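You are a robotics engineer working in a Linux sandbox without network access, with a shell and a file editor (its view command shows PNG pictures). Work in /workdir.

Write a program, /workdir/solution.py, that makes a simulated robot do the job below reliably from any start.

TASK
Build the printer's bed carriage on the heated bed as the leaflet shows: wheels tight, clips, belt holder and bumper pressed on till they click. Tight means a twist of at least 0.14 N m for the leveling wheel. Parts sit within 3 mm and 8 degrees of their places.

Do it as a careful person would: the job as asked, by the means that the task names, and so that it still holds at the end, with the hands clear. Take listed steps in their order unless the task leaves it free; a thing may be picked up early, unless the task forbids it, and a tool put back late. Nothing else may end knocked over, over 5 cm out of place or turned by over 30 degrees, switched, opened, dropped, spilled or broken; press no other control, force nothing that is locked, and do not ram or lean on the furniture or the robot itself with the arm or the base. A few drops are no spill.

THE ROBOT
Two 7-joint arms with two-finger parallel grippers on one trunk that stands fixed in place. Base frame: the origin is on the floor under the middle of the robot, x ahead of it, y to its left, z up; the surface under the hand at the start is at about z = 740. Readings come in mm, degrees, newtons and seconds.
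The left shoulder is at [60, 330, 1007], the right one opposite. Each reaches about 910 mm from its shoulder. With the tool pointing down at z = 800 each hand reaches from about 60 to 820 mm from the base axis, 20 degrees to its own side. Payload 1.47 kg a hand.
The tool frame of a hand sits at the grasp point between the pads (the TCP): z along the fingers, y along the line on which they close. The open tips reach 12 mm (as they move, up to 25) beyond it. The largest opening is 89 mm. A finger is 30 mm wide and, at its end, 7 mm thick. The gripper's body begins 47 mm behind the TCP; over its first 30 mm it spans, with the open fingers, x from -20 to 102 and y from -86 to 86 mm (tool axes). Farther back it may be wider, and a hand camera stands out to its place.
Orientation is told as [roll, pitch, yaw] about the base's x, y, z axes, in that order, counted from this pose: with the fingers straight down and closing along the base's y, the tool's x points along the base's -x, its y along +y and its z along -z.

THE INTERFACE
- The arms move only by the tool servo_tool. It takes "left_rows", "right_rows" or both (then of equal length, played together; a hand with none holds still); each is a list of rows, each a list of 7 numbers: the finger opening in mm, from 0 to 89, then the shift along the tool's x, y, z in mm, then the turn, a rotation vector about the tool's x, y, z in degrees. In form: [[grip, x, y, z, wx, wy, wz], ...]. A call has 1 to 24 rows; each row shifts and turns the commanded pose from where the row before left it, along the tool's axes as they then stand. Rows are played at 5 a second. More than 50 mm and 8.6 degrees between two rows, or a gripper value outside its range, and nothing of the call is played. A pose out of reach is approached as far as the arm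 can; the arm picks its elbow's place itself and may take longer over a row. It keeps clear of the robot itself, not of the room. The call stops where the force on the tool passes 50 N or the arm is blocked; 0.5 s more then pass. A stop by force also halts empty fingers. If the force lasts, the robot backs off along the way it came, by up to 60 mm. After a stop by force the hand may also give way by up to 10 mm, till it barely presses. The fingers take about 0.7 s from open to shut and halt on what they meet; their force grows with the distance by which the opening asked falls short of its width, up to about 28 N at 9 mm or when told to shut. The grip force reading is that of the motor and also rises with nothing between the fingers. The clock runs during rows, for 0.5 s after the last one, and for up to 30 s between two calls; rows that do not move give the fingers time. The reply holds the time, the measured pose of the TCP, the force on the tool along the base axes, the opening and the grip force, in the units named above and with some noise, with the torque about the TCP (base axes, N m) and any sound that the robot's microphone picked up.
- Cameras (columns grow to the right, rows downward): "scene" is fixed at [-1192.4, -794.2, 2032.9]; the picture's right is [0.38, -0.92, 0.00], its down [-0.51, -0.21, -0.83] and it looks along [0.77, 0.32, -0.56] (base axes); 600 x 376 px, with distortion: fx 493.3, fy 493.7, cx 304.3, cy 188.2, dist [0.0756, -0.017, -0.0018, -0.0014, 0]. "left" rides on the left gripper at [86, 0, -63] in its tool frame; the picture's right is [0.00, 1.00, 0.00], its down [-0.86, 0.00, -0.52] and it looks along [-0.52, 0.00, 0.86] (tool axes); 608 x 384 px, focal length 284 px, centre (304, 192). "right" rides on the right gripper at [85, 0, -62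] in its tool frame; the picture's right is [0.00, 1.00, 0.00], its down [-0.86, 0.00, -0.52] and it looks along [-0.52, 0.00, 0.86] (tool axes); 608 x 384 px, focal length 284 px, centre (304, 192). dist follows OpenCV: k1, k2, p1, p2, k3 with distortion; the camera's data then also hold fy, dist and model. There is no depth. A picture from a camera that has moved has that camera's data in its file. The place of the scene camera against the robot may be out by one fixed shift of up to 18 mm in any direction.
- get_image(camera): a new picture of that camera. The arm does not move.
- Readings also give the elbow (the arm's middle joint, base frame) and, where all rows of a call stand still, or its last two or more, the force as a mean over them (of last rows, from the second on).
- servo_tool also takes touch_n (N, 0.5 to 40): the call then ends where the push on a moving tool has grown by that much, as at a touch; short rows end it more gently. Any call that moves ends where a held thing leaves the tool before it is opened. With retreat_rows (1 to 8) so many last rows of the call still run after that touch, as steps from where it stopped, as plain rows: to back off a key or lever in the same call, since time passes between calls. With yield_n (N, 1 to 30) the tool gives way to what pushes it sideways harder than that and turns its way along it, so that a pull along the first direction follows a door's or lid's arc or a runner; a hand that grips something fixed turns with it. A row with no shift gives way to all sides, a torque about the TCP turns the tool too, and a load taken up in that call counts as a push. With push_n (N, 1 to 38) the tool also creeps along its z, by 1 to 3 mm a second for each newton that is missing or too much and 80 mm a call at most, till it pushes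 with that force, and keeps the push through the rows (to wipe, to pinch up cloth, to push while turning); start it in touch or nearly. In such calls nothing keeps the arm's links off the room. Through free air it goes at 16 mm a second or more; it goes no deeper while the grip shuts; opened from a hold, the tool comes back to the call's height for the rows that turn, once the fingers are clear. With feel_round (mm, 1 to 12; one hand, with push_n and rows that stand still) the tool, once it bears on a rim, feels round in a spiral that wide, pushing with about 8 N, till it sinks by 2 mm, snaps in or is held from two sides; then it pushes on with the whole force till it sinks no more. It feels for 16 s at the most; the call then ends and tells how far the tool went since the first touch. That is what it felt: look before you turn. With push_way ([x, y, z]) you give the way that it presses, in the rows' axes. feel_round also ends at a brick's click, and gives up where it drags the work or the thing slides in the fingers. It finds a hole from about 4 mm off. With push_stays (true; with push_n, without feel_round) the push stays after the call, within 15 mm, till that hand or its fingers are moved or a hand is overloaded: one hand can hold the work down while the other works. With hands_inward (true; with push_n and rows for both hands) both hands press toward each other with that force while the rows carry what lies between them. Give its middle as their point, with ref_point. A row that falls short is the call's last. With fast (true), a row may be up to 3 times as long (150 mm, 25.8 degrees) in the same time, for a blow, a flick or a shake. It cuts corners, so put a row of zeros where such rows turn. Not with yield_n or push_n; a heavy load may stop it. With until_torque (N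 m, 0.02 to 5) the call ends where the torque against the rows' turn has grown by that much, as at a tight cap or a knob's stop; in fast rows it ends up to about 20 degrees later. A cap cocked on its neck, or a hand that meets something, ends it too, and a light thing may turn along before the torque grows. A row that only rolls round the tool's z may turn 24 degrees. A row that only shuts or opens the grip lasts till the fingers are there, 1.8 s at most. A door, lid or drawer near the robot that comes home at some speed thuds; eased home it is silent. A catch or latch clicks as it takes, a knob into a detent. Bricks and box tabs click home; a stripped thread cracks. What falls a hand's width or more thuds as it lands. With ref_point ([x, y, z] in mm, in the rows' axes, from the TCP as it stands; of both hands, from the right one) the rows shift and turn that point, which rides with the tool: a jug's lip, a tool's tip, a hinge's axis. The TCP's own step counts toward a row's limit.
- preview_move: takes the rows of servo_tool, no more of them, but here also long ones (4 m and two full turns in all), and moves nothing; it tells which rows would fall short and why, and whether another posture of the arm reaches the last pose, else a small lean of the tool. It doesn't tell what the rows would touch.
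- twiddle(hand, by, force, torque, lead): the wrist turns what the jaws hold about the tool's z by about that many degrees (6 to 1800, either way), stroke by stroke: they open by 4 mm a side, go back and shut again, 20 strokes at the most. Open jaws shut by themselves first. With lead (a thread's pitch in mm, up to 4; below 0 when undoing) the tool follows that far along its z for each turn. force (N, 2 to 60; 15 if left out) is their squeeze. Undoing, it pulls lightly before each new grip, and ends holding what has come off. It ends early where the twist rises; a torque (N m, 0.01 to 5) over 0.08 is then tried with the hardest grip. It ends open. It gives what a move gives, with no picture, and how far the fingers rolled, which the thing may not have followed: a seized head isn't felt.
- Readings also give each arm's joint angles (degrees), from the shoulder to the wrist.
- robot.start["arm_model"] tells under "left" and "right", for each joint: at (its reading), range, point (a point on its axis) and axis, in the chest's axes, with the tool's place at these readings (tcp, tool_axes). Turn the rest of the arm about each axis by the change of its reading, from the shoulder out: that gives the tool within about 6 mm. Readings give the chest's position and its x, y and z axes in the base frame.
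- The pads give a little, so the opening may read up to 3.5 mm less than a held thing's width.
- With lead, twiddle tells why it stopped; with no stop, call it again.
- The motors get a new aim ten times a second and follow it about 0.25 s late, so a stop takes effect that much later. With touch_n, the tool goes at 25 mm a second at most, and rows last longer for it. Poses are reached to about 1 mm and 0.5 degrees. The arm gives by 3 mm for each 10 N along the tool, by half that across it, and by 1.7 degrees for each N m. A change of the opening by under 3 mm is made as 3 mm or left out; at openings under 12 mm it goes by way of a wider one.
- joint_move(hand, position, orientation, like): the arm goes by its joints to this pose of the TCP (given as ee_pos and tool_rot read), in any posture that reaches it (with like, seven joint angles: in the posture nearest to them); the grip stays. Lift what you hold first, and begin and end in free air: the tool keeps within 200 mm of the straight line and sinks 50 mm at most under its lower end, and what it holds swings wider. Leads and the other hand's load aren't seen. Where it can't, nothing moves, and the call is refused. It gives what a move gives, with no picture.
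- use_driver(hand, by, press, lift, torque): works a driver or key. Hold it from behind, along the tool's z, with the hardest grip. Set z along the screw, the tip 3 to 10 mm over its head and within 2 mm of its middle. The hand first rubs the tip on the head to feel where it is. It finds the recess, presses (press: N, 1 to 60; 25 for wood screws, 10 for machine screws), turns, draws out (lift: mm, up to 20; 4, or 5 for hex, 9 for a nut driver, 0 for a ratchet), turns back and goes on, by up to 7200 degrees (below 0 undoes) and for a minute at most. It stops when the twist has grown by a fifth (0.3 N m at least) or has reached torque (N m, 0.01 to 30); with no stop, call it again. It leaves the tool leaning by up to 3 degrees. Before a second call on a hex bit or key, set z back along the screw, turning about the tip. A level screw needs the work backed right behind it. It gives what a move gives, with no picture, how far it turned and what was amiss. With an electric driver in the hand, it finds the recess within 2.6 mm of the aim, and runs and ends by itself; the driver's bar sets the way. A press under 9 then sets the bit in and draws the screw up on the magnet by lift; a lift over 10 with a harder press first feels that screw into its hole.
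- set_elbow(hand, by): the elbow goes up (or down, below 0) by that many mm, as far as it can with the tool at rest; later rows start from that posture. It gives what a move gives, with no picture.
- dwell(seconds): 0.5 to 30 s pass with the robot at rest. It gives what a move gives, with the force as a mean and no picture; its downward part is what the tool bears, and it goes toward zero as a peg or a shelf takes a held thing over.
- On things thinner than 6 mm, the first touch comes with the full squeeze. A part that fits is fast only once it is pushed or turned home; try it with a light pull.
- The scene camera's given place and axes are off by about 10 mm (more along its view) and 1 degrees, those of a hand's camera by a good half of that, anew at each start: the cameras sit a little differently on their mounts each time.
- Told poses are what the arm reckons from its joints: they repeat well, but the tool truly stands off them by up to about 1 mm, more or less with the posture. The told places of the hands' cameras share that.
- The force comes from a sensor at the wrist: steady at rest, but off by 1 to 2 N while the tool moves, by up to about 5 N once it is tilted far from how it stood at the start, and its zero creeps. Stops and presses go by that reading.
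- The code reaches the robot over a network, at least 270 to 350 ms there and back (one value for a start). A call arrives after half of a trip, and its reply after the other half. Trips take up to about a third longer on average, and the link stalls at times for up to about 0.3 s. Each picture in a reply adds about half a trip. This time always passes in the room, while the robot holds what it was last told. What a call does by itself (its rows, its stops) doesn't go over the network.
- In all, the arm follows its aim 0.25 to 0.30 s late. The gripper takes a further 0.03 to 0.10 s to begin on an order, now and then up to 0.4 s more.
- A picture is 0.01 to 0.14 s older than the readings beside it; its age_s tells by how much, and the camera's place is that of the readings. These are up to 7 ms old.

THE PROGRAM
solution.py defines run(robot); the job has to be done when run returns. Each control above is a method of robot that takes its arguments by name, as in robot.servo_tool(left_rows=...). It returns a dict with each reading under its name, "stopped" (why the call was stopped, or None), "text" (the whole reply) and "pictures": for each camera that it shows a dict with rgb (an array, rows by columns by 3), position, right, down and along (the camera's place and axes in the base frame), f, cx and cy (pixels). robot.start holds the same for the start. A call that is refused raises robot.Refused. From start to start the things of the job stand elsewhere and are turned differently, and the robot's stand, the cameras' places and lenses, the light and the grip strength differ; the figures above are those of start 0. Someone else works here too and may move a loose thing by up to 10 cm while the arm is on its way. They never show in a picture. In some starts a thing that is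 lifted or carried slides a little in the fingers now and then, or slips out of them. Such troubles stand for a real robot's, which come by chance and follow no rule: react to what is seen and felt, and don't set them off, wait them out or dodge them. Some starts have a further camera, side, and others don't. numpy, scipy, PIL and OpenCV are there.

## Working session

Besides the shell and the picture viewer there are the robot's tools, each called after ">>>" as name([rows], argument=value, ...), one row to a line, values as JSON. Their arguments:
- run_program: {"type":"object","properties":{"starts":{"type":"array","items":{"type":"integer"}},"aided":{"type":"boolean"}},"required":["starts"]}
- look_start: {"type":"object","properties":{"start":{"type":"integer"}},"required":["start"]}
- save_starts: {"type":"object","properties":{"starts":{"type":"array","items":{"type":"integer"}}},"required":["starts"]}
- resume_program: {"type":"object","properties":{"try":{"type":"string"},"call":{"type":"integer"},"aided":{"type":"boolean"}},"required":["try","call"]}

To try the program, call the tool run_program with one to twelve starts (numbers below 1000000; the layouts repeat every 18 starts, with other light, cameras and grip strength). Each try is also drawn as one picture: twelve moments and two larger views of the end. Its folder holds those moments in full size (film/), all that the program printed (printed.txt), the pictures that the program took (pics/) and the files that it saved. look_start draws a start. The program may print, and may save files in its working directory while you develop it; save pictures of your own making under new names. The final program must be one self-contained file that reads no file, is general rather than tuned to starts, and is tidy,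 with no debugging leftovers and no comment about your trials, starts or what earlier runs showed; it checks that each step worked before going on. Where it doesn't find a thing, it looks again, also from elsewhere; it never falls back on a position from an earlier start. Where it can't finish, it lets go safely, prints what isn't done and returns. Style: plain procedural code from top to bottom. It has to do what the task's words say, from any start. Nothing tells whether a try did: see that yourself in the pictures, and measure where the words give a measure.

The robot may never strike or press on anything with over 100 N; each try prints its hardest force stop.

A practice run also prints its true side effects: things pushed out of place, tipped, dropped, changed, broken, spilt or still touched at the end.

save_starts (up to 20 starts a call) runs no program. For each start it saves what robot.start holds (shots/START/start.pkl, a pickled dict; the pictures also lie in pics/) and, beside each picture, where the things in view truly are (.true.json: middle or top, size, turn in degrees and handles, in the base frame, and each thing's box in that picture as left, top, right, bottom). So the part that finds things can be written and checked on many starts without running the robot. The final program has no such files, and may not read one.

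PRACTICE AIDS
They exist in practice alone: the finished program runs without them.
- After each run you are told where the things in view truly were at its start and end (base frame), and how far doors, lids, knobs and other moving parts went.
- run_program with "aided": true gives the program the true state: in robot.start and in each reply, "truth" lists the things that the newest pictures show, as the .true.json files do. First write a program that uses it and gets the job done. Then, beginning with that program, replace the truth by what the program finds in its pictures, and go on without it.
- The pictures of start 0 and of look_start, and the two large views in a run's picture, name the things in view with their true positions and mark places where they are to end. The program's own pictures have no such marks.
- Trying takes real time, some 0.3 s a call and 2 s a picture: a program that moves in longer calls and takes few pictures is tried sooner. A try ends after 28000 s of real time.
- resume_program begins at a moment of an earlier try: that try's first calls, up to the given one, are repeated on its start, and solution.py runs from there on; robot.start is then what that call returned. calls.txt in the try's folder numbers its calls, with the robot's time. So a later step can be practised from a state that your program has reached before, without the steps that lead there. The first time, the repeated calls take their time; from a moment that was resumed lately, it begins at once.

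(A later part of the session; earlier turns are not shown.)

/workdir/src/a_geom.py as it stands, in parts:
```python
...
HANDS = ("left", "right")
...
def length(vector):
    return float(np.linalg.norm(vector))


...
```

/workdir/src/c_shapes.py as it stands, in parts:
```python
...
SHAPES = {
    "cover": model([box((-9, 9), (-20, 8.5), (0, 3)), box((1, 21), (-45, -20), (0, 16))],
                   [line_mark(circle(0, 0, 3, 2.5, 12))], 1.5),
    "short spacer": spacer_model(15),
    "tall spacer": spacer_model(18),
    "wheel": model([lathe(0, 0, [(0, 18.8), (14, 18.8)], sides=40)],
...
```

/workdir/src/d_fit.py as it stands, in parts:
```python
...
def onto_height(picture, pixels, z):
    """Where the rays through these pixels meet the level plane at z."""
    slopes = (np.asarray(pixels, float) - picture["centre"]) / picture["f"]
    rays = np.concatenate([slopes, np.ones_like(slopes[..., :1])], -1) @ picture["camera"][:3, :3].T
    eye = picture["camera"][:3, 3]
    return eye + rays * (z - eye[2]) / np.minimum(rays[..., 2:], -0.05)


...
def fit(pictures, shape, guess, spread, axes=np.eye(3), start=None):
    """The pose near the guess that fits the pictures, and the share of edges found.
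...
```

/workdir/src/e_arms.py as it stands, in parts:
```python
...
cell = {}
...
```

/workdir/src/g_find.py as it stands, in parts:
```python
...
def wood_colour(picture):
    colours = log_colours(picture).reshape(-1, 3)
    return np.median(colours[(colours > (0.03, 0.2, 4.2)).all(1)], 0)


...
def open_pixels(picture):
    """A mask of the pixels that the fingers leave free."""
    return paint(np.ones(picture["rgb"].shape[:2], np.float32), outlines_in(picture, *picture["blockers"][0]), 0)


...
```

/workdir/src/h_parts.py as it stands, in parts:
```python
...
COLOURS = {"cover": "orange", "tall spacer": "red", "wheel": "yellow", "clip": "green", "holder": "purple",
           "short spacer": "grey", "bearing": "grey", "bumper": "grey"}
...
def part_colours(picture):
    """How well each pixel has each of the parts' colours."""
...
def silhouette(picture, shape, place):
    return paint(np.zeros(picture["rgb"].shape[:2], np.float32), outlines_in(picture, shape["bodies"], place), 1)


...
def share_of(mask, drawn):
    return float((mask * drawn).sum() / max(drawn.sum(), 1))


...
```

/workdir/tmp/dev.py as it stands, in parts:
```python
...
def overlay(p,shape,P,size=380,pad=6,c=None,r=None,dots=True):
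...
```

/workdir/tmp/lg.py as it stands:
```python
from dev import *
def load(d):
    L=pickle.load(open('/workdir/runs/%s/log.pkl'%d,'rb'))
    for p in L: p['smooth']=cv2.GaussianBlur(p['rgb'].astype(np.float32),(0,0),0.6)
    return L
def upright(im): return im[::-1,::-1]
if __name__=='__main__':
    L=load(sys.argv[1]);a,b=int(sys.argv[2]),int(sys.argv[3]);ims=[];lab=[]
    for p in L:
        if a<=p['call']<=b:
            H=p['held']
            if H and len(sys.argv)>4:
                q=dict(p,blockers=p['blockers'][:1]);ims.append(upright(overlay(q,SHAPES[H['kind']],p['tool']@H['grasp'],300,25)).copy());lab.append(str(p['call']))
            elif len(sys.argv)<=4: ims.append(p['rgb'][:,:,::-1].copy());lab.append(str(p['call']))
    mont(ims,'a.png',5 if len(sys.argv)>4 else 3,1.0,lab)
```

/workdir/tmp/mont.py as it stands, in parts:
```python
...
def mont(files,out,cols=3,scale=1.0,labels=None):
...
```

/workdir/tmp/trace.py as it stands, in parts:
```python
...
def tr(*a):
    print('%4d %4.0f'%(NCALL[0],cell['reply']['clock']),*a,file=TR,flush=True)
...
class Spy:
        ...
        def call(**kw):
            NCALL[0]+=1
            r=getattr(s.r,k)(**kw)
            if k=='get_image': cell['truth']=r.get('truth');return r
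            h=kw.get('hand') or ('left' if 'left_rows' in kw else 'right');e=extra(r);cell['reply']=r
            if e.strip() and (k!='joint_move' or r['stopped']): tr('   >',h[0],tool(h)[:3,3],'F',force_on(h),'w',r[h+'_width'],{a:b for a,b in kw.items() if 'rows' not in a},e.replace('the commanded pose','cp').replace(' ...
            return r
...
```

>>> run_program(starts=[0,1,2,3,8,9,10,11,12,13,14,17], aided=true)

```text
start 0: the program ran to its end; ended at 1639 s after 806 calls; force stops 0; side effects: none; picture: runs/028_start0/film.png
truly, at the start (base frame, mm): terminal cover middle [263.0, -34.0, 748.0], turned -152.0 degrees; short spacer middle [501.0, -194.0, 747.0], turned -107.0 degrees; tall spacer middle [427.0, -281.0, 749.0], turned -71.0 degrees; tall spacer middle [644.0, -305.0, 749.0], turned 82.0 degrees; carriage plate middle [410.0, 240.0, 770.0], turned -92.0 degrees; linear bearing middle [285.0, -374.0, 747.0], turned 37.0 degrees; linear bearing middle [584.0, -239.0, 747.0], turned -135.0 degrees; leveling wheel middle [539.0, -310.0, 747.0], turned 106.0 degrees; leveling wheel middle [392.0, -393.0, 747.0], turned 126.0 degrees; leveling wheel middle [527.0, -381.0, 747.0], turned 21.0 degrees; leveling wheel middle [405.0, -501.0, 747.0], turned -169.0 degrees; bearing clip middle [270.0, 158.0, 748.0], turned -13.0 degrees; bearing clip middle [279.0, -108.0, 748.0], turned 129.0 degrees; bearing clip middle [519.0, -257.0, 748.0], turned -179.0 degrees; end bumper middle [264.0, 46.0, 749.0], turned 84.0 degrees; heated bed middle [442.0, 0.0, 761.0], turned -90.0 degrees
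truly, at the end (base frame, mm): terminal cover middle [533.0, 66.0, 757.0], turned -90.0 degrees; short spacer middle [527.0, 84.0, 759.0], turned -16.0 degrees; tall spacer middle [357.0, 85.0, 758.0], turned 142.0 degrees; tall spacer middle [357.0, -86.0, 758.0], turned -8.0 degrees; carriage plate middle [441.0, -1.0, 773.0], turned -90.0 degrees; linear bearing middle [407.0, 40.0, 780.0], turned 90.0 degrees; linear bearing middle [441.0, -42.0, 780.0], turned -90.0 degrees; linear bearing middle [475.0, 41.0, 780.0], turned -90.0 degrees; leveling wheel middle [357.0, -86.0, 778.0], turned -148.0 degrees; leveling wheel middle [527.0, -86.0, 778.0], turned 174.0 degrees; leveling wheel middle [527.0, 84.0, 778.0], turned 61.0 degrees; leveling wheel middle [357.0, 84.0, 778.0], turned -77.0 degrees; bearing clip middle [441.0, -43.0, 782.0], turned 90.0 degrees; bearing clip middle [407.0, 41.0, 782.0], turned 90.0 degrees; bearing clip middle [475.0, 41.0, 782.0], turned 90.0 degrees; belt holder middle [441.0, -1.0, 782.0], turned -90.0 degrees
the wheel is not where it was: trying again

start 1: the program ran to its end; ended at 1554 s after 787 calls; force stops 0; side effects: none; picture: runs/028_start1/film.png
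truly, at the start (base frame, mm): terminal cover middle [344.0, -149.0, 748.0], turned -96.0 degrees; short spacer middle [485.0, -263.0, 747.0], turned -151.0 degrees; tall spacer middle [673.0, -203.0, 749.0], turned -178.0 degrees; tall spacer middle [467.0, -302.0, 749.0], turned -14.0 degrees; tall spacer middle [540.0, -277.0, 749.0], turned -144.0 degrees; carriage plate middle [567.0, 226.0, 770.0], turned -92.0 degrees; linear bearing middle [357.0, -329.0, 747.0], turned 46.0 degrees; linear bearing middle [713.0, -360.0, 747.0], turned -109.0 degrees; linear bearing middle [554.0, -328.0, 747.0], turned -23.0 degrees; leveling wheel middle [577.0, -560.0, 747.0], turned -148.0 degrees; leveling wheel middle [437.0, -442.0, 747.0], turned -40.0 degrees; leveling wheel middle [598.0, -454.0, 747.0], turned 27.0 degrees; leveling wheel middle [327.0, -459.0, 747.0], turned 11.0 degrees; bearing clip middle [331.0, -212.0, 748.0], turned -75.0 degrees; bearing clip middle [602.0, -240.0, 748.0], turned -150.0 degrees; bearing clip middle [338.0, -281.0, 748.0], turned -151.0 degrees
truly, at the end (base frame, mm): terminal cover middle [584.0, 17.0, 757.0], turned -90.0 degrees; short spacer middle [577.0, 35.0, 759.0], turned -49.0 degrees; tall spacer middle [407.0, 35.0, 758.0], turned 166.0 degrees; tall spacer middle [407.0, -136.0, 758.0], turned -31.0 degrees; carriage plate middle [491.0, -50.0, 773.0], turned -90.0 degrees; linear bearing middle [492.0, -92.0, 781.0], turned 90.0 degrees; linear bearing middle [458.0, -7.0, 780.0], turned -90.0 degrees; linear bearing middle [526.0, -7.0, 781.0], turned 90.0 degrees; leveling wheel middle [407.0, 35.0, 778.0], turned -71.0 degrees; leveling wheel middle [577.0, -135.0, 778.0], turned -9.0 degrees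; leveling wheel middle [577.0, 35.0, 778.0], turned 78.0 degrees; leveling wheel middle [407.0, -135.0, 778.0], turned 80.0 degrees; bearing clip middle [458.0, -8.0, 782.0], turned -91.0 degrees; bearing clip middle [491.0, -92.0, 782.0], turned -90.0 degrees; bearing clip middle [526.0, -8.0, 782.0], turned 89.0 degrees; belt holder middle [491.0, -50.0, 782.0], turned -90.0 degrees

start 2: the program ran to its end; ended at 2292 s after 1059 calls; force stops 0; side effects: yb wheel2 on the floor; picture: runs/028_start2/film.png
truly, at the start (base frame, mm): terminal cover middle [428.0, 174.0, 748.0], turned -157.0 degrees; short spacer middle [433.0, -181.0, 747.0], turned -42.0 degrees; tall spacer middle [727.0, -226.0, 749.0], turned 102.0 degrees; tall spacer middle [679.0, -238.0, 749.0], turned 18.0 degrees; tall spacer middle [800.0, -430.0, 749.0], turned -149.0 degrees; carriage plate middle [658.0, 246.0, 770.0], turned -107.0 degrees; linear bearing middle [768.0, -124.0, 747.0], turned 63.0 degrees; linear bearing middle [650.0, -360.0, 747.0], turned -67.0 degrees; linear bearing middle [581.0, -372.0, 747.0], turned -160.0 degrees; leveling wheel middle [385.0, -171.0, 747.0], turned -89.0 degrees; leveling wheel middle [703.0, -501.0, 747.0], turned 141.0 degrees; leveling wheel middle [642.0, -421.0, 747.0], turned 122.0 degrees; leveling wheel middle [789.0, -231.0, 747.0], turned 136.0 degrees; bearing clip middle [432.0, -451.0, 748.0], turned 117.0 degrees; bearing clip middle [431.0, -258.0, 748.0], turned -54.0 degrees; bearing clip middle [526.0, -523.0, 748.0], turned 12.0 degrees
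truly, at the end (base frame, mm): terminal cover middle [683.0, 17.0, 757.0], turned -90.0 degrees; short spacer middle [677.0, 34.0, 759.0], turned 22.0 degrees; tall spacer middle [508.0, -135.0, 758.0], turned 116.0 degrees; tall spacer middle [677.0, -135.0, 758.0], turned 19.0 degrees; tall spacer middle [508.0, 34.0, 758.0], turned -76.0 degrees; carriage plate middle [593.0, -51.0, 773.0], turned -90.0 degrees; linear bearing middle [768.0, -124.0, 747.0], turned 63.0 degrees; linear bearing middle [650.0, -360.0, 747.0], turned -67.0 degrees; linear bearing middle [581.0, -372.0, 747.0], turned -160.0 degrees; leveling wheel middle [678.0, 34.0, 778.0], turned -62.0 degrees; leveling wheel middle [677.0, -136.0, 778.0], turned -158.0 degrees; leveling wheel middle [852.0, 648.0, 19.0], turned 51.0 degrees; leveling wheel middle [507.0, -136.0, 778.0], turned 158.0 degrees; bearing clip middle [432.0, -451.0, 748.0], turned 117.0 degrees; bearing clip middle [431.0, -258.0, 748.0], turned -54.0 degrees; bearing clip middle [526.0, -523.0, 748.0], turned 12.0 degrees
the right hand was stopped on its way: trying again
the wheel is not where it was: trying again
the wheel is not in its place: trying again
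no wheel is to be seen: trying again
no wheel is to be seen: trying again
no wheel is to be seen: trying again
no wheel is to be seen: trying again
no wheel is to be seen: trying again
no wheel is to be seen: trying again
no wheel is to be seen: trying again
Stopped: the wheel could not be fitted. Not done: wheel, bearing, bearing, bearing, clip, clip, clip, bumper, holder.

start 3: the program ran to its end; ended at 1720 s after 869 calls; force stops 0; side effects: none; picture: runs/028_start3/film.png
truly, at the start (base frame, mm): terminal cover middle [533.0, 405.0, 748.0], turned -12.0 degrees; short spacer middle [762.0, -407.0, 747.0], turned 150.0 degrees; tall spacer middle [444.0, 52.0, 749.0], turned -143.0 degrees; tall spacer middle [808.0, -366.0, 749.0], turned 98.0 degrees; tall spacer middle [702.0, -89.0, 749.0], turned -14.0 degrees; carriage plate middle [696.0, 352.0, 770.0], turned -105.0 degrees; linear bearing middle [430.0, 177.0, 747.0], turned -49.0 degrees; linear bearing middle [773.0, -83.0, 747.0], turned 49.0 degrees; linear bearing middle [463.0, 120.0, 747.0], turned -86.0 degrees; leveling wheel middle [445.0, -236.0, 747.0], turned 53.0 degrees; leveling wheel middle [647.0, -106.0, 747.0], turned 110.0 degrees; leveling wheel middle [648.0, -184.0, 747.0], turned 39.0 degrees; leveling wheel middle [688.0, -259.0, 747.0], turned -53.0 degrees; bearing clip middle [476.0, -70.0, 748.0], turned -43.0 degrees; bearing clip middle [745.0, -133.0, 748.0], turned -57.0 degrees; bearing clip middle [543.0, -371.0, 748.0], turned 135.0 degrees
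truly, at the end (base frame, mm): terminal cover middle [733.0, 167.0, 757.0], turned -90.0 degrees; short spacer middle [727.0, 184.0, 759.0], turned 150.0 degrees; tall spacer middle [557.0, 14.0, 758.0], turned -156.0 degrees; tall spacer middle [556.0, 184.0, 758.0], turned 143.0 degrees; tall spacer middle [726.0, 14.0, 758.0], turned 15.0 degrees; carriage plate middle [641.0, 99.0, 773.0], turned -90.0 degrees; linear bearing middle [641.0, 56.0, 781.0], turned -90.0 degrees; linear bearing middle [607.0, 140.0, 780.0], turned 90.0 degrees; linear bearing middle [675.0, 142.0, 780.0], turned -90.0 degrees; leveling wheel middle [557.0, 14.0, 778.0], turned 72.0 degrees; leveling wheel middle [727.0, 184.0, 778.0], turned 121.0 degrees; leveling wheel middle [727.0, 14.0, 778.0], turned 57.0 degrees; leveling wheel middle [557.0, 184.0, 778.0], turned -6.0 degrees; bearing clip middle [675.0, 141.0, 782.0], turned 90.0 degrees; bearing clip middle [641.0, 57.0, 782.0], turned -90.0 degrees; bearing clip middle [607.0, 141.0, 782.0], turned 90.0 degrees
the left hand does not hold the part: trying again
the tall spacer is not where it was: trying again

start 8: the program ran to its end; ended at 1952 s after 994 calls; force stops 0; side effects: none; picture: runs/028_start8/film.png
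truly, at the start (base frame, mm): terminal cover middle [427.0, -181.0, 748.0], turned 155.0 degrees; short spacer middle [617.0, -232.0, 747.0], turned 119.0 degrees; tall spacer middle [477.0, -428.0, 749.0], turned -93.0 degrees; tall spacer middle [392.0, -236.0, 749.0], turned -104.0 degrees; tall spacer middle [757.0, -91.0, 749.0], turned 130.0 degrees; carriage plate middle [661.0, 202.0, 770.0], turned -86.0 degrees; linear bearing middle [388.0, 2.0, 747.0], turned -14.0 degrees; linear bearing middle [605.0, -292.0, 747.0], turned -100.0 degrees; linear bearing middle [713.0, -425.0, 747.0], turned -1.0 degrees; leveling wheel middle [772.0, -168.0, 747.0], turned 115.0 degrees; leveling wheel middle [595.0, -543.0, 747.0], turned -107.0 degrees; leveling wheel middle [426.0, -334.0, 747.0], turned 89.0 degrees; leveling wheel middle [649.0, -466.0, 747.0], turned 75.0 degrees; bearing clip middle [545.0, -443.0, 748.0], turned -57.0 degrees; bearing clip middle [750.0, -321.0, 748.0], turned 26.0 degrees; bearing clip middle [411.0, -105.0, 748.0], turned 8.0 degrees
truly, at the end (base frame, mm): terminal cover middle [684.0, 17.0, 757.0], turned -90.0 degrees; short spacer middle [678.0, 35.0, 759.0], turned 178.0 degrees; tall spacer middle [508.0, -136.0, 758.0], turned -51.0 degrees; tall spacer middle [508.0, 35.0, 758.0], turned 78.0 degrees; carriage plate middle [592.0, -50.0, 773.0], turned -90.0 degrees; linear bearing middle [626.0, -9.0, 780.0], turned 90.0 degrees; linear bearing middle [602.0, -481.0, 748.0], turned 91.0 degrees; linear bearing middle [558.0, -9.0, 780.0], turned 90.0 degrees; leveling wheel middle [677.0, 35.0, 778.0], turned 102.0 degrees; leveling wheel middle [507.0, 35.0, 778.0], turned -62.0 degrees; leveling wheel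 middle [677.0, -135.0, 778.0], turned 135.0 degrees; leveling wheel middle [507.0, -135.0, 778.0], turned 112.0 degrees; bearing clip middle [592.0, -92.0, 782.0], turned -90.0 degrees; bearing clip middle [558.0, -8.0, 782.0], turned 90.0 degrees; bearing clip middle [626.0, -8.0, 782.0], turned 90.0 degrees; belt holder middle [592.0, -50.0, 782.0], turned -90.0 degrees
the right hand was stopped on its way: trying again
the bearing is not in its place: trying again

start 9: the program ran to its end; ended at 1640 s after 806 calls; force stops 0; side effects: none; picture: runs/028_start9/film.png
truly, at the start (base frame, mm): terminal cover middle [529.0, 616.0, 748.0], turned -63.0 degrees; short spacer middle [656.0, -61.0, 747.0], turned 53.0 degrees; tall spacer middle [515.0, -41.0, 749.0], turned 88.0 degrees; tall spacer middle [814.0, -1.0, 749.0], turned 29.0 degrees; tall spacer middle [482.0, 112.0, 749.0], turned -136.0 degrees; carriage plate middle [660.0, 410.0, 770.0], turned -97.0 degrees; linear bearing middle [484.0, 236.0, 747.0], turned -9.0 degrees; linear bearing middle [638.0, -140.0, 747.0], turned -84.0 degrees; linear bearing middle [667.0, -19.0, 747.0], turned 69.0 degrees; leveling wheel middle [770.0, -168.0, 747.0], turned 152.0 degrees; leveling wheel middle [792.0, 87.0, 747.0], turned -74.0 degrees; leveling wheel middle [521.0, -309.0, 747.0], turned -73.0 degrees; leveling wheel middle [720.0, -340.0, 747.0], turned -89.0 degrees; bearing clip middle [455.0, -239.0, 748.0], turned -42.0 degrees; bearing clip middle [458.0, -3.0, 748.0], turned 72.0 degrees; bearing clip middle [837.0, -300.0, 748.0], turned -132.0 degrees
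truly, at the end (base frame, mm): terminal cover middle [734.0, 216.0, 757.0], turned -89.0 degrees; short spacer middle [728.0, 234.0, 759.0], turned 143.0 degrees; tall spacer middle [557.0, 64.0, 758.0], turned 89.0 degrees; tall spacer middle [557.0, 234.0, 758.0], turned 44.0 degrees; carriage plate middle [642.0, 148.0, 773.0], turned -90.0 degrees; linear bearing middle [677.0, 191.0, 781.0], turned -90.0 degrees; linear bearing middle [609.0, 191.0, 781.0], turned -90.0 degrees; linear bearing middle [643.0, 105.0, 781.0], turned 90.0 degrees; leveling wheel middle [728.0, 64.0, 778.0], turned 171.0 degrees; leveling wheel middle [727.0, 234.0, 778.0], turned -107.0 degrees; leveling wheel middle [558.0, 64.0, 778.0], turned -28.0 degrees; leveling wheel middle [557.0, 234.0, 778.0], turned -39.0 degrees; bearing clip middle [642.0, 106.0, 782.0], turned -91.0 degrees; bearing clip middle [676.0, 190.0, 782.0], turned 90.0 degrees; bearing clip middle [608.0, 190.0, 782.0], turned -90.0 degrees; belt holder middle [642.0, 148.0, 782.0], turned 90.0 degrees

start 10: the program ran to its end; ended at 1533 s after 780 calls; force stops 0; side effects: none; picture: runs/028_start10/film.png
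truly, at the start (base frame, mm): terminal cover middle [458.0, 425.0, 748.0], turned -125.0 degrees; short spacer middle [310.0, -32.0, 747.0], turned 176.0 degrees; tall spacer middle [425.0, -427.0, 749.0], turned -100.0 degrees; tall spacer middle [518.0, -390.0, 749.0], turned -111.0 degrees; tall spacer middle [326.0, -219.0, 749.0], turned -178.0 degrees; carriage plate middle [524.0, 183.0, 770.0], turned -95.0 degrees; linear bearing middle [471.0, -308.0, 747.0], turned -12.0 degrees; linear bearing middle [587.0, -340.0, 747.0], turned 151.0 degrees; linear bearing middle [599.0, -227.0, 747.0], turned -98.0 degrees; leveling wheel middle [347.0, -462.0, 747.0], turned 0.0 degrees; leveling wheel middle [516.0, -259.0, 747.0], turned 88.0 degrees; leveling wheel middle [675.0, -483.0, 747.0], turned -12.0 degrees; leveling wheel middle [617.0, -280.0, 747.0], turned 150.0 degrees; bearing clip middle [315.0, -75.0, 748.0], turned -94.0 degrees; bearing clip middle [349.0, -307.0, 748.0], turned -84.0 degrees; bearing clip middle [579.0, -435.0, 748.0], turned 7.0 degrees
truly, at the end (base frame, mm): terminal cover middle [584.0, 17.0, 757.0], turned -90.0 degrees; short spacer middle [578.0, 35.0, 759.0], turned -156.0 degrees; tall spacer middle [408.0, 35.0, 758.0], turned -39.0 degrees; tall spacer middle [408.0, -136.0, 758.0], turned 179.0 degrees; carriage plate middle [493.0, -49.0, 773.0], turned -90.0 degrees; linear bearing middle [527.0, -6.0, 781.0], turned 90.0 degrees; linear bearing middle [493.0, -90.0, 780.0], turned -90.0 degrees; linear bearing middle [459.0, -6.0, 781.0], turned -90.0 degrees; leveling wheel middle [407.0, -135.0, 778.0], turned 64.0 degrees; leveling wheel middle [578.0, 35.0, 778.0], turned 119.0 degrees; leveling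 wheel middle [408.0, 35.0, 778.0], turned 92.0 degrees; leveling wheel middle [577.0, -135.0, 778.0], turned -166.0 degrees; bearing clip middle [493.0, -91.0, 782.0], turned 90.0 degrees; bearing clip middle [459.0, -7.0, 782.0], turned 90.0 degrees; bearing clip middle [527.0, -7.0, 782.0], turned 90.0 degrees; belt holder middle [493.0, -49.0, 782.0], turned -90.0 degrees

start 11: the program ran to its end; ended at 1577 s after 803 calls; force stops 0; side effects: none; picture: runs/028_start11/film.png
truly, at the start (base frame, mm): terminal cover middle [414.0, 259.0, 748.0], turned -120.0 degrees; short spacer middle [409.0, -267.0, 747.0], turned 139.0 degrees; tall spacer middle [801.0, -167.0, 749.0], turned -163.0 degrees; tall spacer middle [566.0, -126.0, 749.0], turned -123.0 degrees; tall spacer middle [389.0, -99.0, 749.0], turned 5.0 degrees; carriage plate middle [663.0, 317.0, 770.0], turned -60.0 degrees; linear bearing middle [577.0, -173.0, 747.0], turned 99.0 degrees; linear bearing middle [432.0, -316.0, 747.0], turned 172.0 degrees; linear bearing middle [668.0, -290.0, 747.0], turned 40.0 degrees; leveling wheel middle [430.0, -411.0, 747.0], turned -146.0 degrees; leveling wheel middle [685.0, -173.0, 747.0], turned -70.0 degrees; leveling wheel middle [772.0, -445.0, 747.0], turned 37.0 degrees; leveling wheel middle [699.0, -386.0, 747.0], turned -75.0 degrees; bearing clip middle [415.0, 135.0, 748.0], turned 169.0 degrees; bearing clip middle [447.0, -188.0, 748.0], turned 44.0 degrees; bearing clip middle [606.0, -288.0, 748.0], turned -62.0 degrees
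truly, at the end (base frame, mm): terminal cover middle [683.0, 116.0, 757.0], turned -90.0 degrees; short spacer middle [677.0, 134.0, 759.0], turned -116.0 degrees; tall spacer middle [508.0, 134.0, 758.0], turned -103.0 degrees; tall spacer middle [507.0, -36.0, 758.0], turned 19.0 degrees; carriage plate middle [592.0, 49.0, 773.0], turned -90.0 degrees; linear bearing middle [627.0, 92.0, 780.0], turned 90.0 degrees; linear bearing middle [558.0, 92.0, 780.0], turned -90.0 degrees; linear bearing middle [592.0, 8.0, 780.0], turned 90.0 degrees; leveling wheel middle [507.0, -35.0, 778.0], turned -101.0 degrees; leveling wheel middle [677.0, 134.0, 778.0], turned -56.0 degrees; leveling wheel middle [507.0, 135.0, 778.0], turned 90.0 degrees; leveling wheel middle [677.0, -36.0, 778.0], turned -43.0 degrees; bearing clip middle [592.0, 7.0, 782.0], turned 90.0 degrees; bearing clip middle [558.0, 91.0, 782.0], turned 90.0 degrees; bearing clip middle [626.0, 91.0, 782.0], turned -90.0 degrees; belt holder middle [592.0, 49.0, 782.0], turned 89.0 degrees
the cover is not where it was: trying again

start 12: the program ran to its end; ended at 1806 s after 881 calls; force stops 0; side effects: none; picture: runs/028_start12/film.png
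truly, at the start (base frame, mm): terminal cover middle [322.0, 248.0, 748.0], turned 74.0 degrees; short spacer middle [639.0, -319.0, 747.0], turned -10.0 degrees; tall spacer middle [359.0, -111.0, 749.0], turned -44.0 degrees; tall spacer middle [466.0, -142.0, 749.0], turned 30.0 degrees; tall spacer middle [285.0, -55.0, 749.0], turned -111.0 degrees; carriage plate middle [507.0, 347.0, 770.0], turned -98.0 degrees; linear bearing middle [625.0, -216.0, 747.0], turned 11.0 degrees; linear bearing middle [503.0, -122.0, 747.0], turned -158.0 degrees; linear bearing middle [474.0, -281.0, 747.0], turned 36.0 degrees; leveling wheel middle [696.0, -298.0, 747.0], turned -121.0 degrees; leveling wheel middle [533.0, -417.0, 747.0], turned -82.0 degrees; leveling wheel middle [646.0, -111.0, 747.0], turned 36.0 degrees; leveling wheel middle [553.0, -213.0, 747.0], turned -117.0 degrees; bearing clip middle [300.0, -141.0, 748.0], turned -132.0 degrees; bearing clip middle [454.0, -358.0, 748.0], turned -105.0 degrees; bearing clip middle [612.0, -170.0, 748.0], turned 101.0 degrees
truly, at the end (base frame, mm): terminal cover middle [583.0, 116.0, 757.0], turned -90.0 degrees; short spacer middle [577.0, 135.0, 759.0], turned 63.0 degrees; tall spacer middle [407.0, -35.0, 758.0], turned -43.0 degrees; tall spacer middle [578.0, -35.0, 758.0], turned 45.0 degrees; tall spacer middle [408.0, 135.0, 758.0], turned -92.0 degrees; carriage plate middle [492.0, 49.0, 773.0], turned -90.0 degrees; linear bearing middle [492.0, 6.0, 780.0], turned 90.0 degrees; linear bearing middle [526.0, 91.0, 780.0], turned -90.0 degrees; linear bearing middle [458.0, 92.0, 781.0], turned 90.0 degrees; leveling wheel middle [407.0, 134.0, 778.0], turned -124.0 degrees; leveling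 wheel middle [407.0, -36.0, 778.0], turned -24.0 degrees; leveling wheel middle [577.0, 134.0, 778.0], turned 58.0 degrees; leveling wheel middle [577.0, -36.0, 778.0], turned -104.0 degrees; bearing clip middle [526.0, 91.0, 782.0], turned 90.0 degrees; bearing clip middle [458.0, 91.0, 782.0], turned -90.0 degrees; bearing clip middle [492.0, 7.0, 782.0], turned 90.0 degrees
the clip does not click: trying again
the right hand was stopped on its way: trying again

start 13: the program ran to its end; ended at 1630 s after 814 calls; force stops 0; side effects: none; picture: runs/028_start13/film.png
truly, at the start (base frame, mm): terminal cover middle [359.0, 342.0, 748.0], turned 89.0 degrees; short spacer middle [456.0, -413.0, 747.0], turned -122.0 degrees; tall spacer middle [545.0, -404.0, 749.0], turned 49.0 degrees; tall spacer middle [362.0, -413.0, 749.0], turned -85.0 degrees; tall spacer middle [758.0, -427.0, 749.0], turned 7.0 degrees; carriage plate middle [526.0, 259.0, 770.0], turned -104.0 degrees; linear bearing middle [314.0, -116.0, 747.0], turned 91.0 degrees; linear bearing middle [294.0, -27.0, 747.0], turned 114.0 degrees; linear bearing middle [596.0, -295.0, 747.0], turned -66.0 degrees; leveling wheel middle [652.0, -44.0, 747.0], turned -114.0 degrees; leveling wheel middle [644.0, -158.0, 747.0], turned 142.0 degrees; leveling wheel middle [479.0, -524.0, 747.0], turned 168.0 degrees; leveling wheel middle [534.0, -271.0, 747.0], turned 63.0 degrees; bearing clip middle [501.0, -209.0, 748.0], turned -148.0 degrees; bearing clip middle [306.0, -213.0, 748.0], turned -115.0 degrees; bearing clip middle [511.0, -357.0, 748.0], turned 122.0 degrees
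truly, at the end (base frame, mm): terminal cover middle [583.0, 17.0, 757.0], turned -89.0 degrees; short spacer middle [577.0, 35.0, 759.0], turned -1.0 degrees; tall spacer middle [577.0, -135.0, 758.0], turned 80.0 degrees; tall spacer middle [407.0, -135.0, 758.0], turned -43.0 degrees; tall spacer middle [407.0, 35.0, 758.0], turned 67.0 degrees; carriage plate middle [491.0, -50.0, 773.0], turned -90.0 degrees; linear bearing middle [525.0, -9.0, 781.0], turned 90.0 degrees; linear bearing middle [490.0, -93.0, 781.0], turned 90.0 degrees; linear bearing middle [457.0, -7.0, 781.0], turned 90.0 degrees; leveling wheel middle [577.0, 35.0, 778.0], turned -114.0 degrees; leveling wheel middle [407.0, -135.0, 778.0], turned 166.0 degrees; leveling wheel middle [407.0, 35.0, 778.0], turned -119.0 degrees; leveling wheel middle [577.0, -135.0, 778.0], turned 78.0 degrees; bearing clip middle [457.0, -8.0, 782.0], turned -90.0 degrees; bearing clip middle [491.0, -92.0, 782.0], turned -90.0 degrees; bearing clip middle [525.0, -8.0, 782.0], turned 90.0 degrees

start 14: the program ran to its end; ended at 1662 s after 879 calls; force stops 0; side effects: none; picture: runs/028_start14/film.png
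truly, at the start (base frame, mm): terminal cover middle [660.0, 391.0, 748.0], turned -3.0 degrees; short spacer middle [682.0, -433.0, 747.0], turned -37.0 degrees; tall spacer middle [717.0, -157.0, 749.0], turned -125.0 degrees; tall spacer middle [621.0, -322.0, 749.0], turned -72.0 degrees; tall spacer middle [510.0, -350.0, 749.0], turned 90.0 degrees; carriage plate middle [648.0, 233.0, 770.0], turned -87.0 degrees; linear bearing middle [622.0, -433.0, 747.0], turned 92.0 degrees; linear bearing middle [675.0, -491.0, 747.0], turned -22.0 degrees; linear bearing middle [674.0, -309.0, 747.0], turned 151.0 degrees; leveling wheel middle [798.0, 40.0, 747.0], turned -126.0 degrees; leveling wheel middle [538.0, -469.0, 747.0], turned -117.0 degrees; leveling wheel middle [819.0, -261.0, 747.0], turned 170.0 degrees; leveling wheel middle [859.0, -409.0, 747.0], turned -98.0 degrees; bearing clip middle [478.0, -222.0, 748.0], turned -171.0 degrees; bearing clip middle [720.0, -259.0, 748.0], turned 115.0 degrees; bearing clip middle [472.0, -120.0, 748.0], turned -139.0 degrees
truly, at the end (base frame, mm): terminal cover middle [732.0, 66.0, 757.0], turned -90.0 degrees; tall spacer middle [556.0, -86.0, 758.0], turned -40.0 degrees; tall spacer middle [556.0, 84.0, 758.0], turned 134.0 degrees; carriage plate middle [641.0, -2.0, 773.0], turned -90.0 degrees; linear bearing middle [607.0, 39.0, 780.0], turned -90.0 degrees; linear bearing middle [641.0, -44.0, 781.0], turned 90.0 degrees; linear bearing middle [675.0, 40.0, 780.0], turned -90.0 degrees; leveling wheel middle [727.0, 84.0, 778.0], turned -122.0 degrees; leveling wheel middle [726.0, -86.0, 778.0], turned -86.0 degrees; leveling wheel middle [556.0, -86.0, 778.0], turned -167.0 degrees;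 leveling wheel middle [557.0, 84.0, 778.0], turned -50.0 degrees; bearing clip middle [478.0, -222.0, 748.0], turned -171.0 degrees; bearing clip middle [720.0, -259.0, 748.0], turned 115.0 degrees; bearing clip middle [675.0, 40.0, 783.0], turned 90.0 degrees; belt holder middle [481.0, -35.0, 750.0], turned 105.0 degrees; end bumper middle [503.0, 382.0, 749.0], turned 85.0 degrees
the clip does not click: trying again
the clip does not click: trying again
the clip does not click: trying again
the clip does not click: trying again
the clip does not click: trying again
the clip does not click: trying again
the clip does not click: trying again
the clip does not click: trying again
Stopped: the clip could not be fitted. Not done: clip, clip, clip, bumper, holder.

start 17: the program ran to its end; ended at 1662 s after 790 calls; force stops 0; side effects: none; picture: runs/028_start17/film.png
truly, at the start (base frame, mm): terminal cover middle [405.0, -105.0, 748.0], turned -150.0 degrees; short spacer middle [689.0, -244.0, 747.0], turned -56.0 degrees; tall spacer middle [575.0, -245.0, 749.0], turned -88.0 degrees; tall spacer middle [393.0, -245.0, 749.0], turned 91.0 degrees; tall spacer middle [738.0, -457.0, 749.0], turned -98.0 degrees; carriage plate middle [621.0, 233.0, 770.0], turned -96.0 degrees; linear bearing middle [432.0, -396.0, 747.0], turned -33.0 degrees; linear bearing middle [693.0, -304.0, 747.0], turned 96.0 degrees; linear bearing middle [737.0, -98.0, 747.0], turned 78.0 degrees; leveling wheel middle [768.0, -27.0, 747.0], turned -54.0 degrees; leveling wheel middle [775.0, -227.0, 747.0], turned -79.0 degrees; leveling wheel middle [516.0, -510.0, 747.0], turned 67.0 degrees; leveling wheel middle [667.0, -453.0, 747.0], turned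 -91.0 degrees; bearing clip middle [411.0, 97.0, 748.0], turned 167.0 degrees; bearing clip middle [433.0, -298.0, 748.0], turned -15.0 degrees; bearing clip middle [421.0, -188.0, 748.0], turned -158.0 degrees
truly, at the end (base frame, mm): terminal cover middle [683.0, 18.0, 757.0], turned -90.0 degrees; short spacer middle [677.0, 36.0, 759.0], turned 1.0 degrees; tall spacer middle [677.0, -135.0, 758.0], turned -85.0 degrees; tall spacer middle [507.0, 35.0, 758.0], turned -37.0 degrees; carriage plate middle [591.0, -49.0, 773.0], turned -90.0 degrees; linear bearing middle [592.0, -90.0, 781.0], turned 90.0 degrees; linear bearing middle [625.0, -6.0, 781.0], turned -89.0 degrees; linear bearing middle [557.0, -6.0, 781.0], turned 90.0 degrees; leveling wheel middle [507.0, 35.0, 778.0], turned -40.0 degrees; leveling wheel middle [677.0, 35.0, 778.0], turned -66.0 degrees; leveling wheel middle [507.0, -135.0, 778.0], turned 113.0 degrees; leveling wheel middle [677.0, -135.0, 778.0], turned -56.0 degrees; bearing clip middle [591.0, -91.0, 782.0], turned 90.0 degrees; bearing clip middle [625.0, -7.0, 782.0], turned 90.0 degrees; bearing clip middle [557.0, -7.0, 782.0], turned -90.0 degrees; belt holder middle [591.0, -49.0, 782.0], turned 90.0 degrees
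the clip is not where it was: trying again
```

```bash
cd /workdir
f(){ grep -v twist runs/028_start$1/trace.txt | awk -v a=$2 -v b=$3 '$1>=a && $1<=b' | cut -c1-${4:-210}; }; for s in 2 3 8 12 14; do echo "-- $s"; grep -E 'SLID|RECOVER|enter False' runs/028_start$s/trace.txt | cut -c1-110 | head -9; done; for s in 0 1 9 10 11 13 17; do echo "-- $s"; grep -E 'SLID|enter False' runs/028_start$s/trace.txt | cut -c1-110; done
```

```text
-- 2
 272  578 RECOVER <run_path>.Snag: the right hand was stopped on its way
 278  591 RECOVER <run_path>.Snag: the wheel is not where it was
 437  939 RECOVER <run_path>.Snag: the wheel is not in its place
 532 1142 RECOVER <run_path>.Snag: no wheel is to be seen
 618 1327 RECOVER <run_path>.Snag: no wheel is to be seen
 704 1519 RECOVER <run_path>.Snag: no wheel is to be seen
 790 1707 RECOVER <run_path>.Snag: no wheel is to be seen
 878 1900 RECOVER <run_path>.Snag: no wheel is to be seen
 966 2091 RECOVER <run_path>.Snag: no wheel is to be seen
-- 3
  86  203 RECOVER <run_path>.Snag: the left hand does not hold the part
  90  210 RECOVER <run_path>.Snag: the tall spacer is not where it was
-- 8
  90  208 RECOVER <run_path>.Snag: the right hand was stopped on its way
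 197  399 SLID short spacer [-0.5  0.3 -2.5] yaw 0 tilt 0 0 w 14.4
 554 1173 RECOVER <run_path>.Snag: the bearing is not in its place
 662 1402 enter False [ 2.2 10.1  5.6]
 664 1404 SLID bearing [ 0.3 -0.3 -3. ] yaw -0 tilt 0 1 w 24.0
-- 12
 574 1247 RECOVER <run_path>.Snag: the clip does not click
 632 1352 RECOVER <run_path>.Snag: the right hand was stopped on its way
-- 14
 563 1170 RECOVER <run_path>.Snag: the clip does not click
 610 1241 RECOVER <run_path>.Snag: the clip does not click
 654 1305 RECOVER <run_path>.Snag: the clip does not click
 700 1376 RECOVER <run_path>.Snag: the clip does not click
 747 1447 RECOVER <run_path>.Snag: the clip does not click
 788 1513 RECOVER <run_path>.Snag: the clip does not click
 830 1577 RECOVER <run_path>.Snag: the clip does not click
 874 1649 RECOVER <run_path>.Snag: the clip does not click
-- 0
-- 1
-- 9
 596 1276 SLID clip [-3.9 -1.9  0.3] yaw -0 tilt 90 1 w 29.7
-- 10
 151  313 SLID short spacer [ 0.4  0.1 -1.9] yaw 3 tilt 0 1 w 14.4
 445  956 SLID bearing [ 0.2 -0.4  2.3] yaw 0 tilt 0 1 w 24.0
-- 11
 120  262 SLID tall spacer [-0.4 -0.2 -2.2] yaw -1 tilt 0 0 w 14.8
 286  604 SLID wheel [ 0.7  0.6 -1.8] yaw -1 tilt 0 0 w 37.2
 674 1380 SLID clip [0.3 0.7 4. ] yaw -1 tilt 90 0 w 29.6
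-- 13
-- 17
```

```bash
cd /workdir; cat > tmp/tr.sh <<'E'
#!/bin/bash
# tr.sh RUN START a b [width]
grep -v twist /workdir/runs/$1_start$2/trace.txt | awk -v a=$3 -v b=$4 '$1>=a && $1<=b' | sed -e "s/stopped in row//; s/; cp now lies.*//; s/; cp is n.*//; s/np.float64//; s/array//; s/<run_path>.Snag: //; s/{'push_n': 6, 'feel_round': 4, 'push_way': \[[^]]*\]}/FEEL/; s/{'touch_n': \([0-9.]*\)}/T\1/; s/the \(left\|right\) tool went since the first touch/went/; s/(\(left\|right\) hand)://; s/  */ /g" | cut -c1-${5:-200}
E
chmod +x tmp/tr.sh; tmp/tr.sh 028 2 264 280; echo; tmp/tr.sh 028 2 410 440; echo ---8;  tmp/tr.sh 028 8 84 100; tmp/tr.sh 028 8 530 690
```

```text
 270 574 held w 37.5
 272 578 > r [ 677.5 -134.9 814.9] F [ 0.3 -0.3 0.1] w 0.0 {} 12 the held thing left the tool
 272 578 RECOVER the right hand was stopped on its way
 276 585 plan right seat [ 673.5 -194.7 740. ] [ 677.8 -135.6 771. ] lean 0/-0 cost 0.3
 278 591 measure wheel None TRUE g wheel [0.5 1.7 3. ] y-139.0 t17
 278 591 RECOVER the wheel is not where it was

 414 899 held w 37.5
 418 907 measure plate (([ 0.5, 0.3, -0. ]), (-0.1)) TRUE e plate [-0.1 -0.8 0.1] y-90.0 t0
 418 907 kept wheel [-1.9 1.1 -0.7] yaw 0 tilt 17 16 w 37.5
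 425 917 enter True [0.5 0.1 2.9]
 427 920 > r [507.4 33.2 822.5] F [ 0.5 -0.9 -0.1] w 47.7 {} heard: thud
 429 922 measure wheel None TRUE spacer [ -0.3 -1. -20.1] y-76.0 t0
 431 925 measure wheel None TRUE spacer [ -0.3 -1. -20.1] y-76.0 t0
 433 929 measure wheel None TRUE spacer [ -0.3 -1. -20.1] y-76.0 t0
 437 939 measure wheel None TRUE spacer [ -0.3 -1. -20.1] y-76.0 t0
 437 939 RECOVER the wheel is not in its place
---8
 88 206 held w 14.7
 90 208 > r [ 719.1 -113.3 818. ] F [-0.2 -0.4 0.1] w 0.0 {} 4 the held thing left the tool
 90 208 RECOVER the right hand was stopped on its way
 94 215 plan right seat [ 391.7 -235.8 740. ] [ 677.3 -135.1 749. ] lean -5/-5 cost 0.8
 96 221 measure tall spacer (([-0.4, -0.1, -0. ]), (-0.0)) TRUE spacer [ 0.6 -0.1 0. ] y-104.0 t0
 100 228 held w 14.7
 534 1137 held w 24.0
 537 1141 measure plate (([-1.6, 1.6, 0. ]), (-0.1)) TRUE e plate [ 0.5 -0.6 0.3] y-90.0 t0
 537 1141 kept bearing [-0.6 0.6 0.1] yaw -0 tilt 0 0 w 24.0
 542 1149 > r [591.1 -92. 804.9] F [0.6 0.2 1.3] w 24.0 T4.0 12 touch
 542 1149 enter True [ 0.6 0.3 -0. ]
 546 1153 measure bearing None TRUE bearing [ 0.5 -1.6 0.5] y-90.0 t15
 548 1158 measure bearing None TRUE bearing [ 0.5 -1.6 0.5] y-90.0 t15
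 550 1163 measure bearing None TRUE bearing [ 0.5 -1.6 0.5] y-90.0 t15
 554 1173 measure bearing None TRUE bearing [ 0.5 -1.6 0.5] y-90.0 t15
 554 1173 RECOVER the bearing is not in its place
 637 1346 plan right seat [ 713.3 -425. 740. ] [590.5 -92.4 773. ] lean -0/0 cost 1.6
 642 1358 measure bearing (([-0.8, 0.5, -0. ]), (0.4)) TRUE bearing [ 0.5 -0.5 -0.5] y-1.0 t0
 648 1368 held w 24.0
 651 1372 measure plate (([ 0.3, -0.5, 0.1]), (-0.1)) TRUE e plate [ 0.2 -0.1 0.2] y-90.0 t0
 651 1372 kept bearing [-0.1 -0.2 0.8] yaw 0 tilt 0 0 w 24.0
 656 1379 > r [594.3 -92.6 816.6] F [0.5 0.2 1.7] w 24.0 T4.0 6 touch
 657 1397 > r [593.2 -84.7 812.3] F [-0.4 1. 5.7] w 24.0 FEEL went: [-1.3, 6.8, -3.9]
 657 1397 ease [ 2.4 -3.2 -21.6]
 662 1402 enter False [ 2.2 10.1 5.6]
 664 1404 measure plate (([ 1.8, -1.2, 0.1]), (0.0)) TRUE e plate [-0.6 0.1 0.1] y-90.0 t0
 664 1404 SLID bearing [ 0.3 -0.3 -3. ] yaw -0 tilt 0 1 w 24.0
 669 1410 > r [ 592.9 -109.7 803.9] F [ 1.1 -1. 2.9] w 24.0 T4.0 2 touch
 669 1410 ease [ 2.9 2. -10.9]
 674 1415 enter True [ 0.5 -15.2 -1.2]
 678 1420 measure bearing None TRUE e plate [ 0.4 43.1 -7.6] y-90.0 t0
 680 1425 measure bearing (([ 1.3, 1.1, -0.1]), (0.2)) TRUE e plate [-1. 41.9 -7.6] y-90.0 t0
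 680 1425 == bearing [-34.3 42. ]
 686 1436 plan right seat [ 584.8 -424.3 740. ] [558.3 -10.1 773.1] lean -0/0 cost 1.5
 688 1441 measure bearing (([ 0.7, 4. , -0. ]), (0.2)) TRUE bearing [-0.5 -0.7 0.5] y-92.0 t136
```

```bash
cd /workdir; tmp/tr.sh 028 8 686 800 150 | grep -E 'plan|measure bear|enter|==' | head -20; cd tmp; cat > w7.py <<'E'
from lg import *
# w7.py RUN kind call... : measure on logged pictures
run,kind=sys.argv[1:3];L=load(run);cell['wood']={h:np.median([wood_colour(p) for p in L[:18] if p['hand']==h],0) for h in HANDS}
ims=[];lab=[]
for c in map(int,sys.argv[3:]):
    p=[q for q in L if q['call']==c][0];th=[dict(t,shape=SHAPES[t['kind']]) for t in p['things']]
    at=onto_height(p,p['centre'],775)
    t=min([t for t in th if t['kind']==kind],key=lambda t:length(t['place'][:3,3]-at));S=t['shape']
    q=dict(p,blockers=p['blockers']+[(o['shape']['bodies'],o['place']) for o in th if o['state']=='fitted' and o is not t])
    P,s=fit([q],S,t['place'],(1.2,1.2,1.5,0,0,.5) if t['state']=='fitted' else (3,3,.1,0,0,5))
    col=share_of(part_colours(p)[COLOURS[kind]],silhouette(p,S,P)*open_pixels(p))
    ims.append(overlay(q,S,P,300,25));lab.append('%d %.2f c%.2f'%(c,s,col))
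mont(ims,'a.png',5,1.0,lab)
E
python3 w7.py 028_start8 bearing 546 548 550 554 678 680
```

```text
 686 1436 plan right seat [ 584.8 -424.3 740. ] [558.3 -10.1 773.1] lean -0/0 cost 1.5
 688 1441 measure bearing (([ 0.7, 4. , -0. ]), (0.2)) TRUE bearing [-0.5 -0.7 0.5] y-92.0 t136
 705 1469 enter True [-0.2 -0.1 0. ]
 709 1473 measure bearing (([-0.1, 0.8, -0.4]), (0.1)) TRUE bearing [ 0.5 -0.1 -0.3] y90.0 t132
 709 1473 == clip [34.3 42. ]
 709 1473 plan right RELAY [409.9 -93.3 748. ] [405. -95. 740.] lean -30/60 cost 6.2
 728 1516 plan right seat [405. -95. 740.] [626.2 -8.9 771.2] lean 0/-0 cost 0.7
 742 1548 enter True [-1.6 -1.6 1. ]
 766 1578 == clip [ 0. -42.]
 766 1578 plan right RELAY [ 555.9 -437. 748. ] [ 600. -245. 740.] lean 60/-30 cost 6.2
 784 1613 plan right seat [ 600. -245. 740.] [591.4 -92.8 771.2] lean 0/-0 cost 0.5
 798 1640 enter True [-1.5 -1.5 1. ]
```

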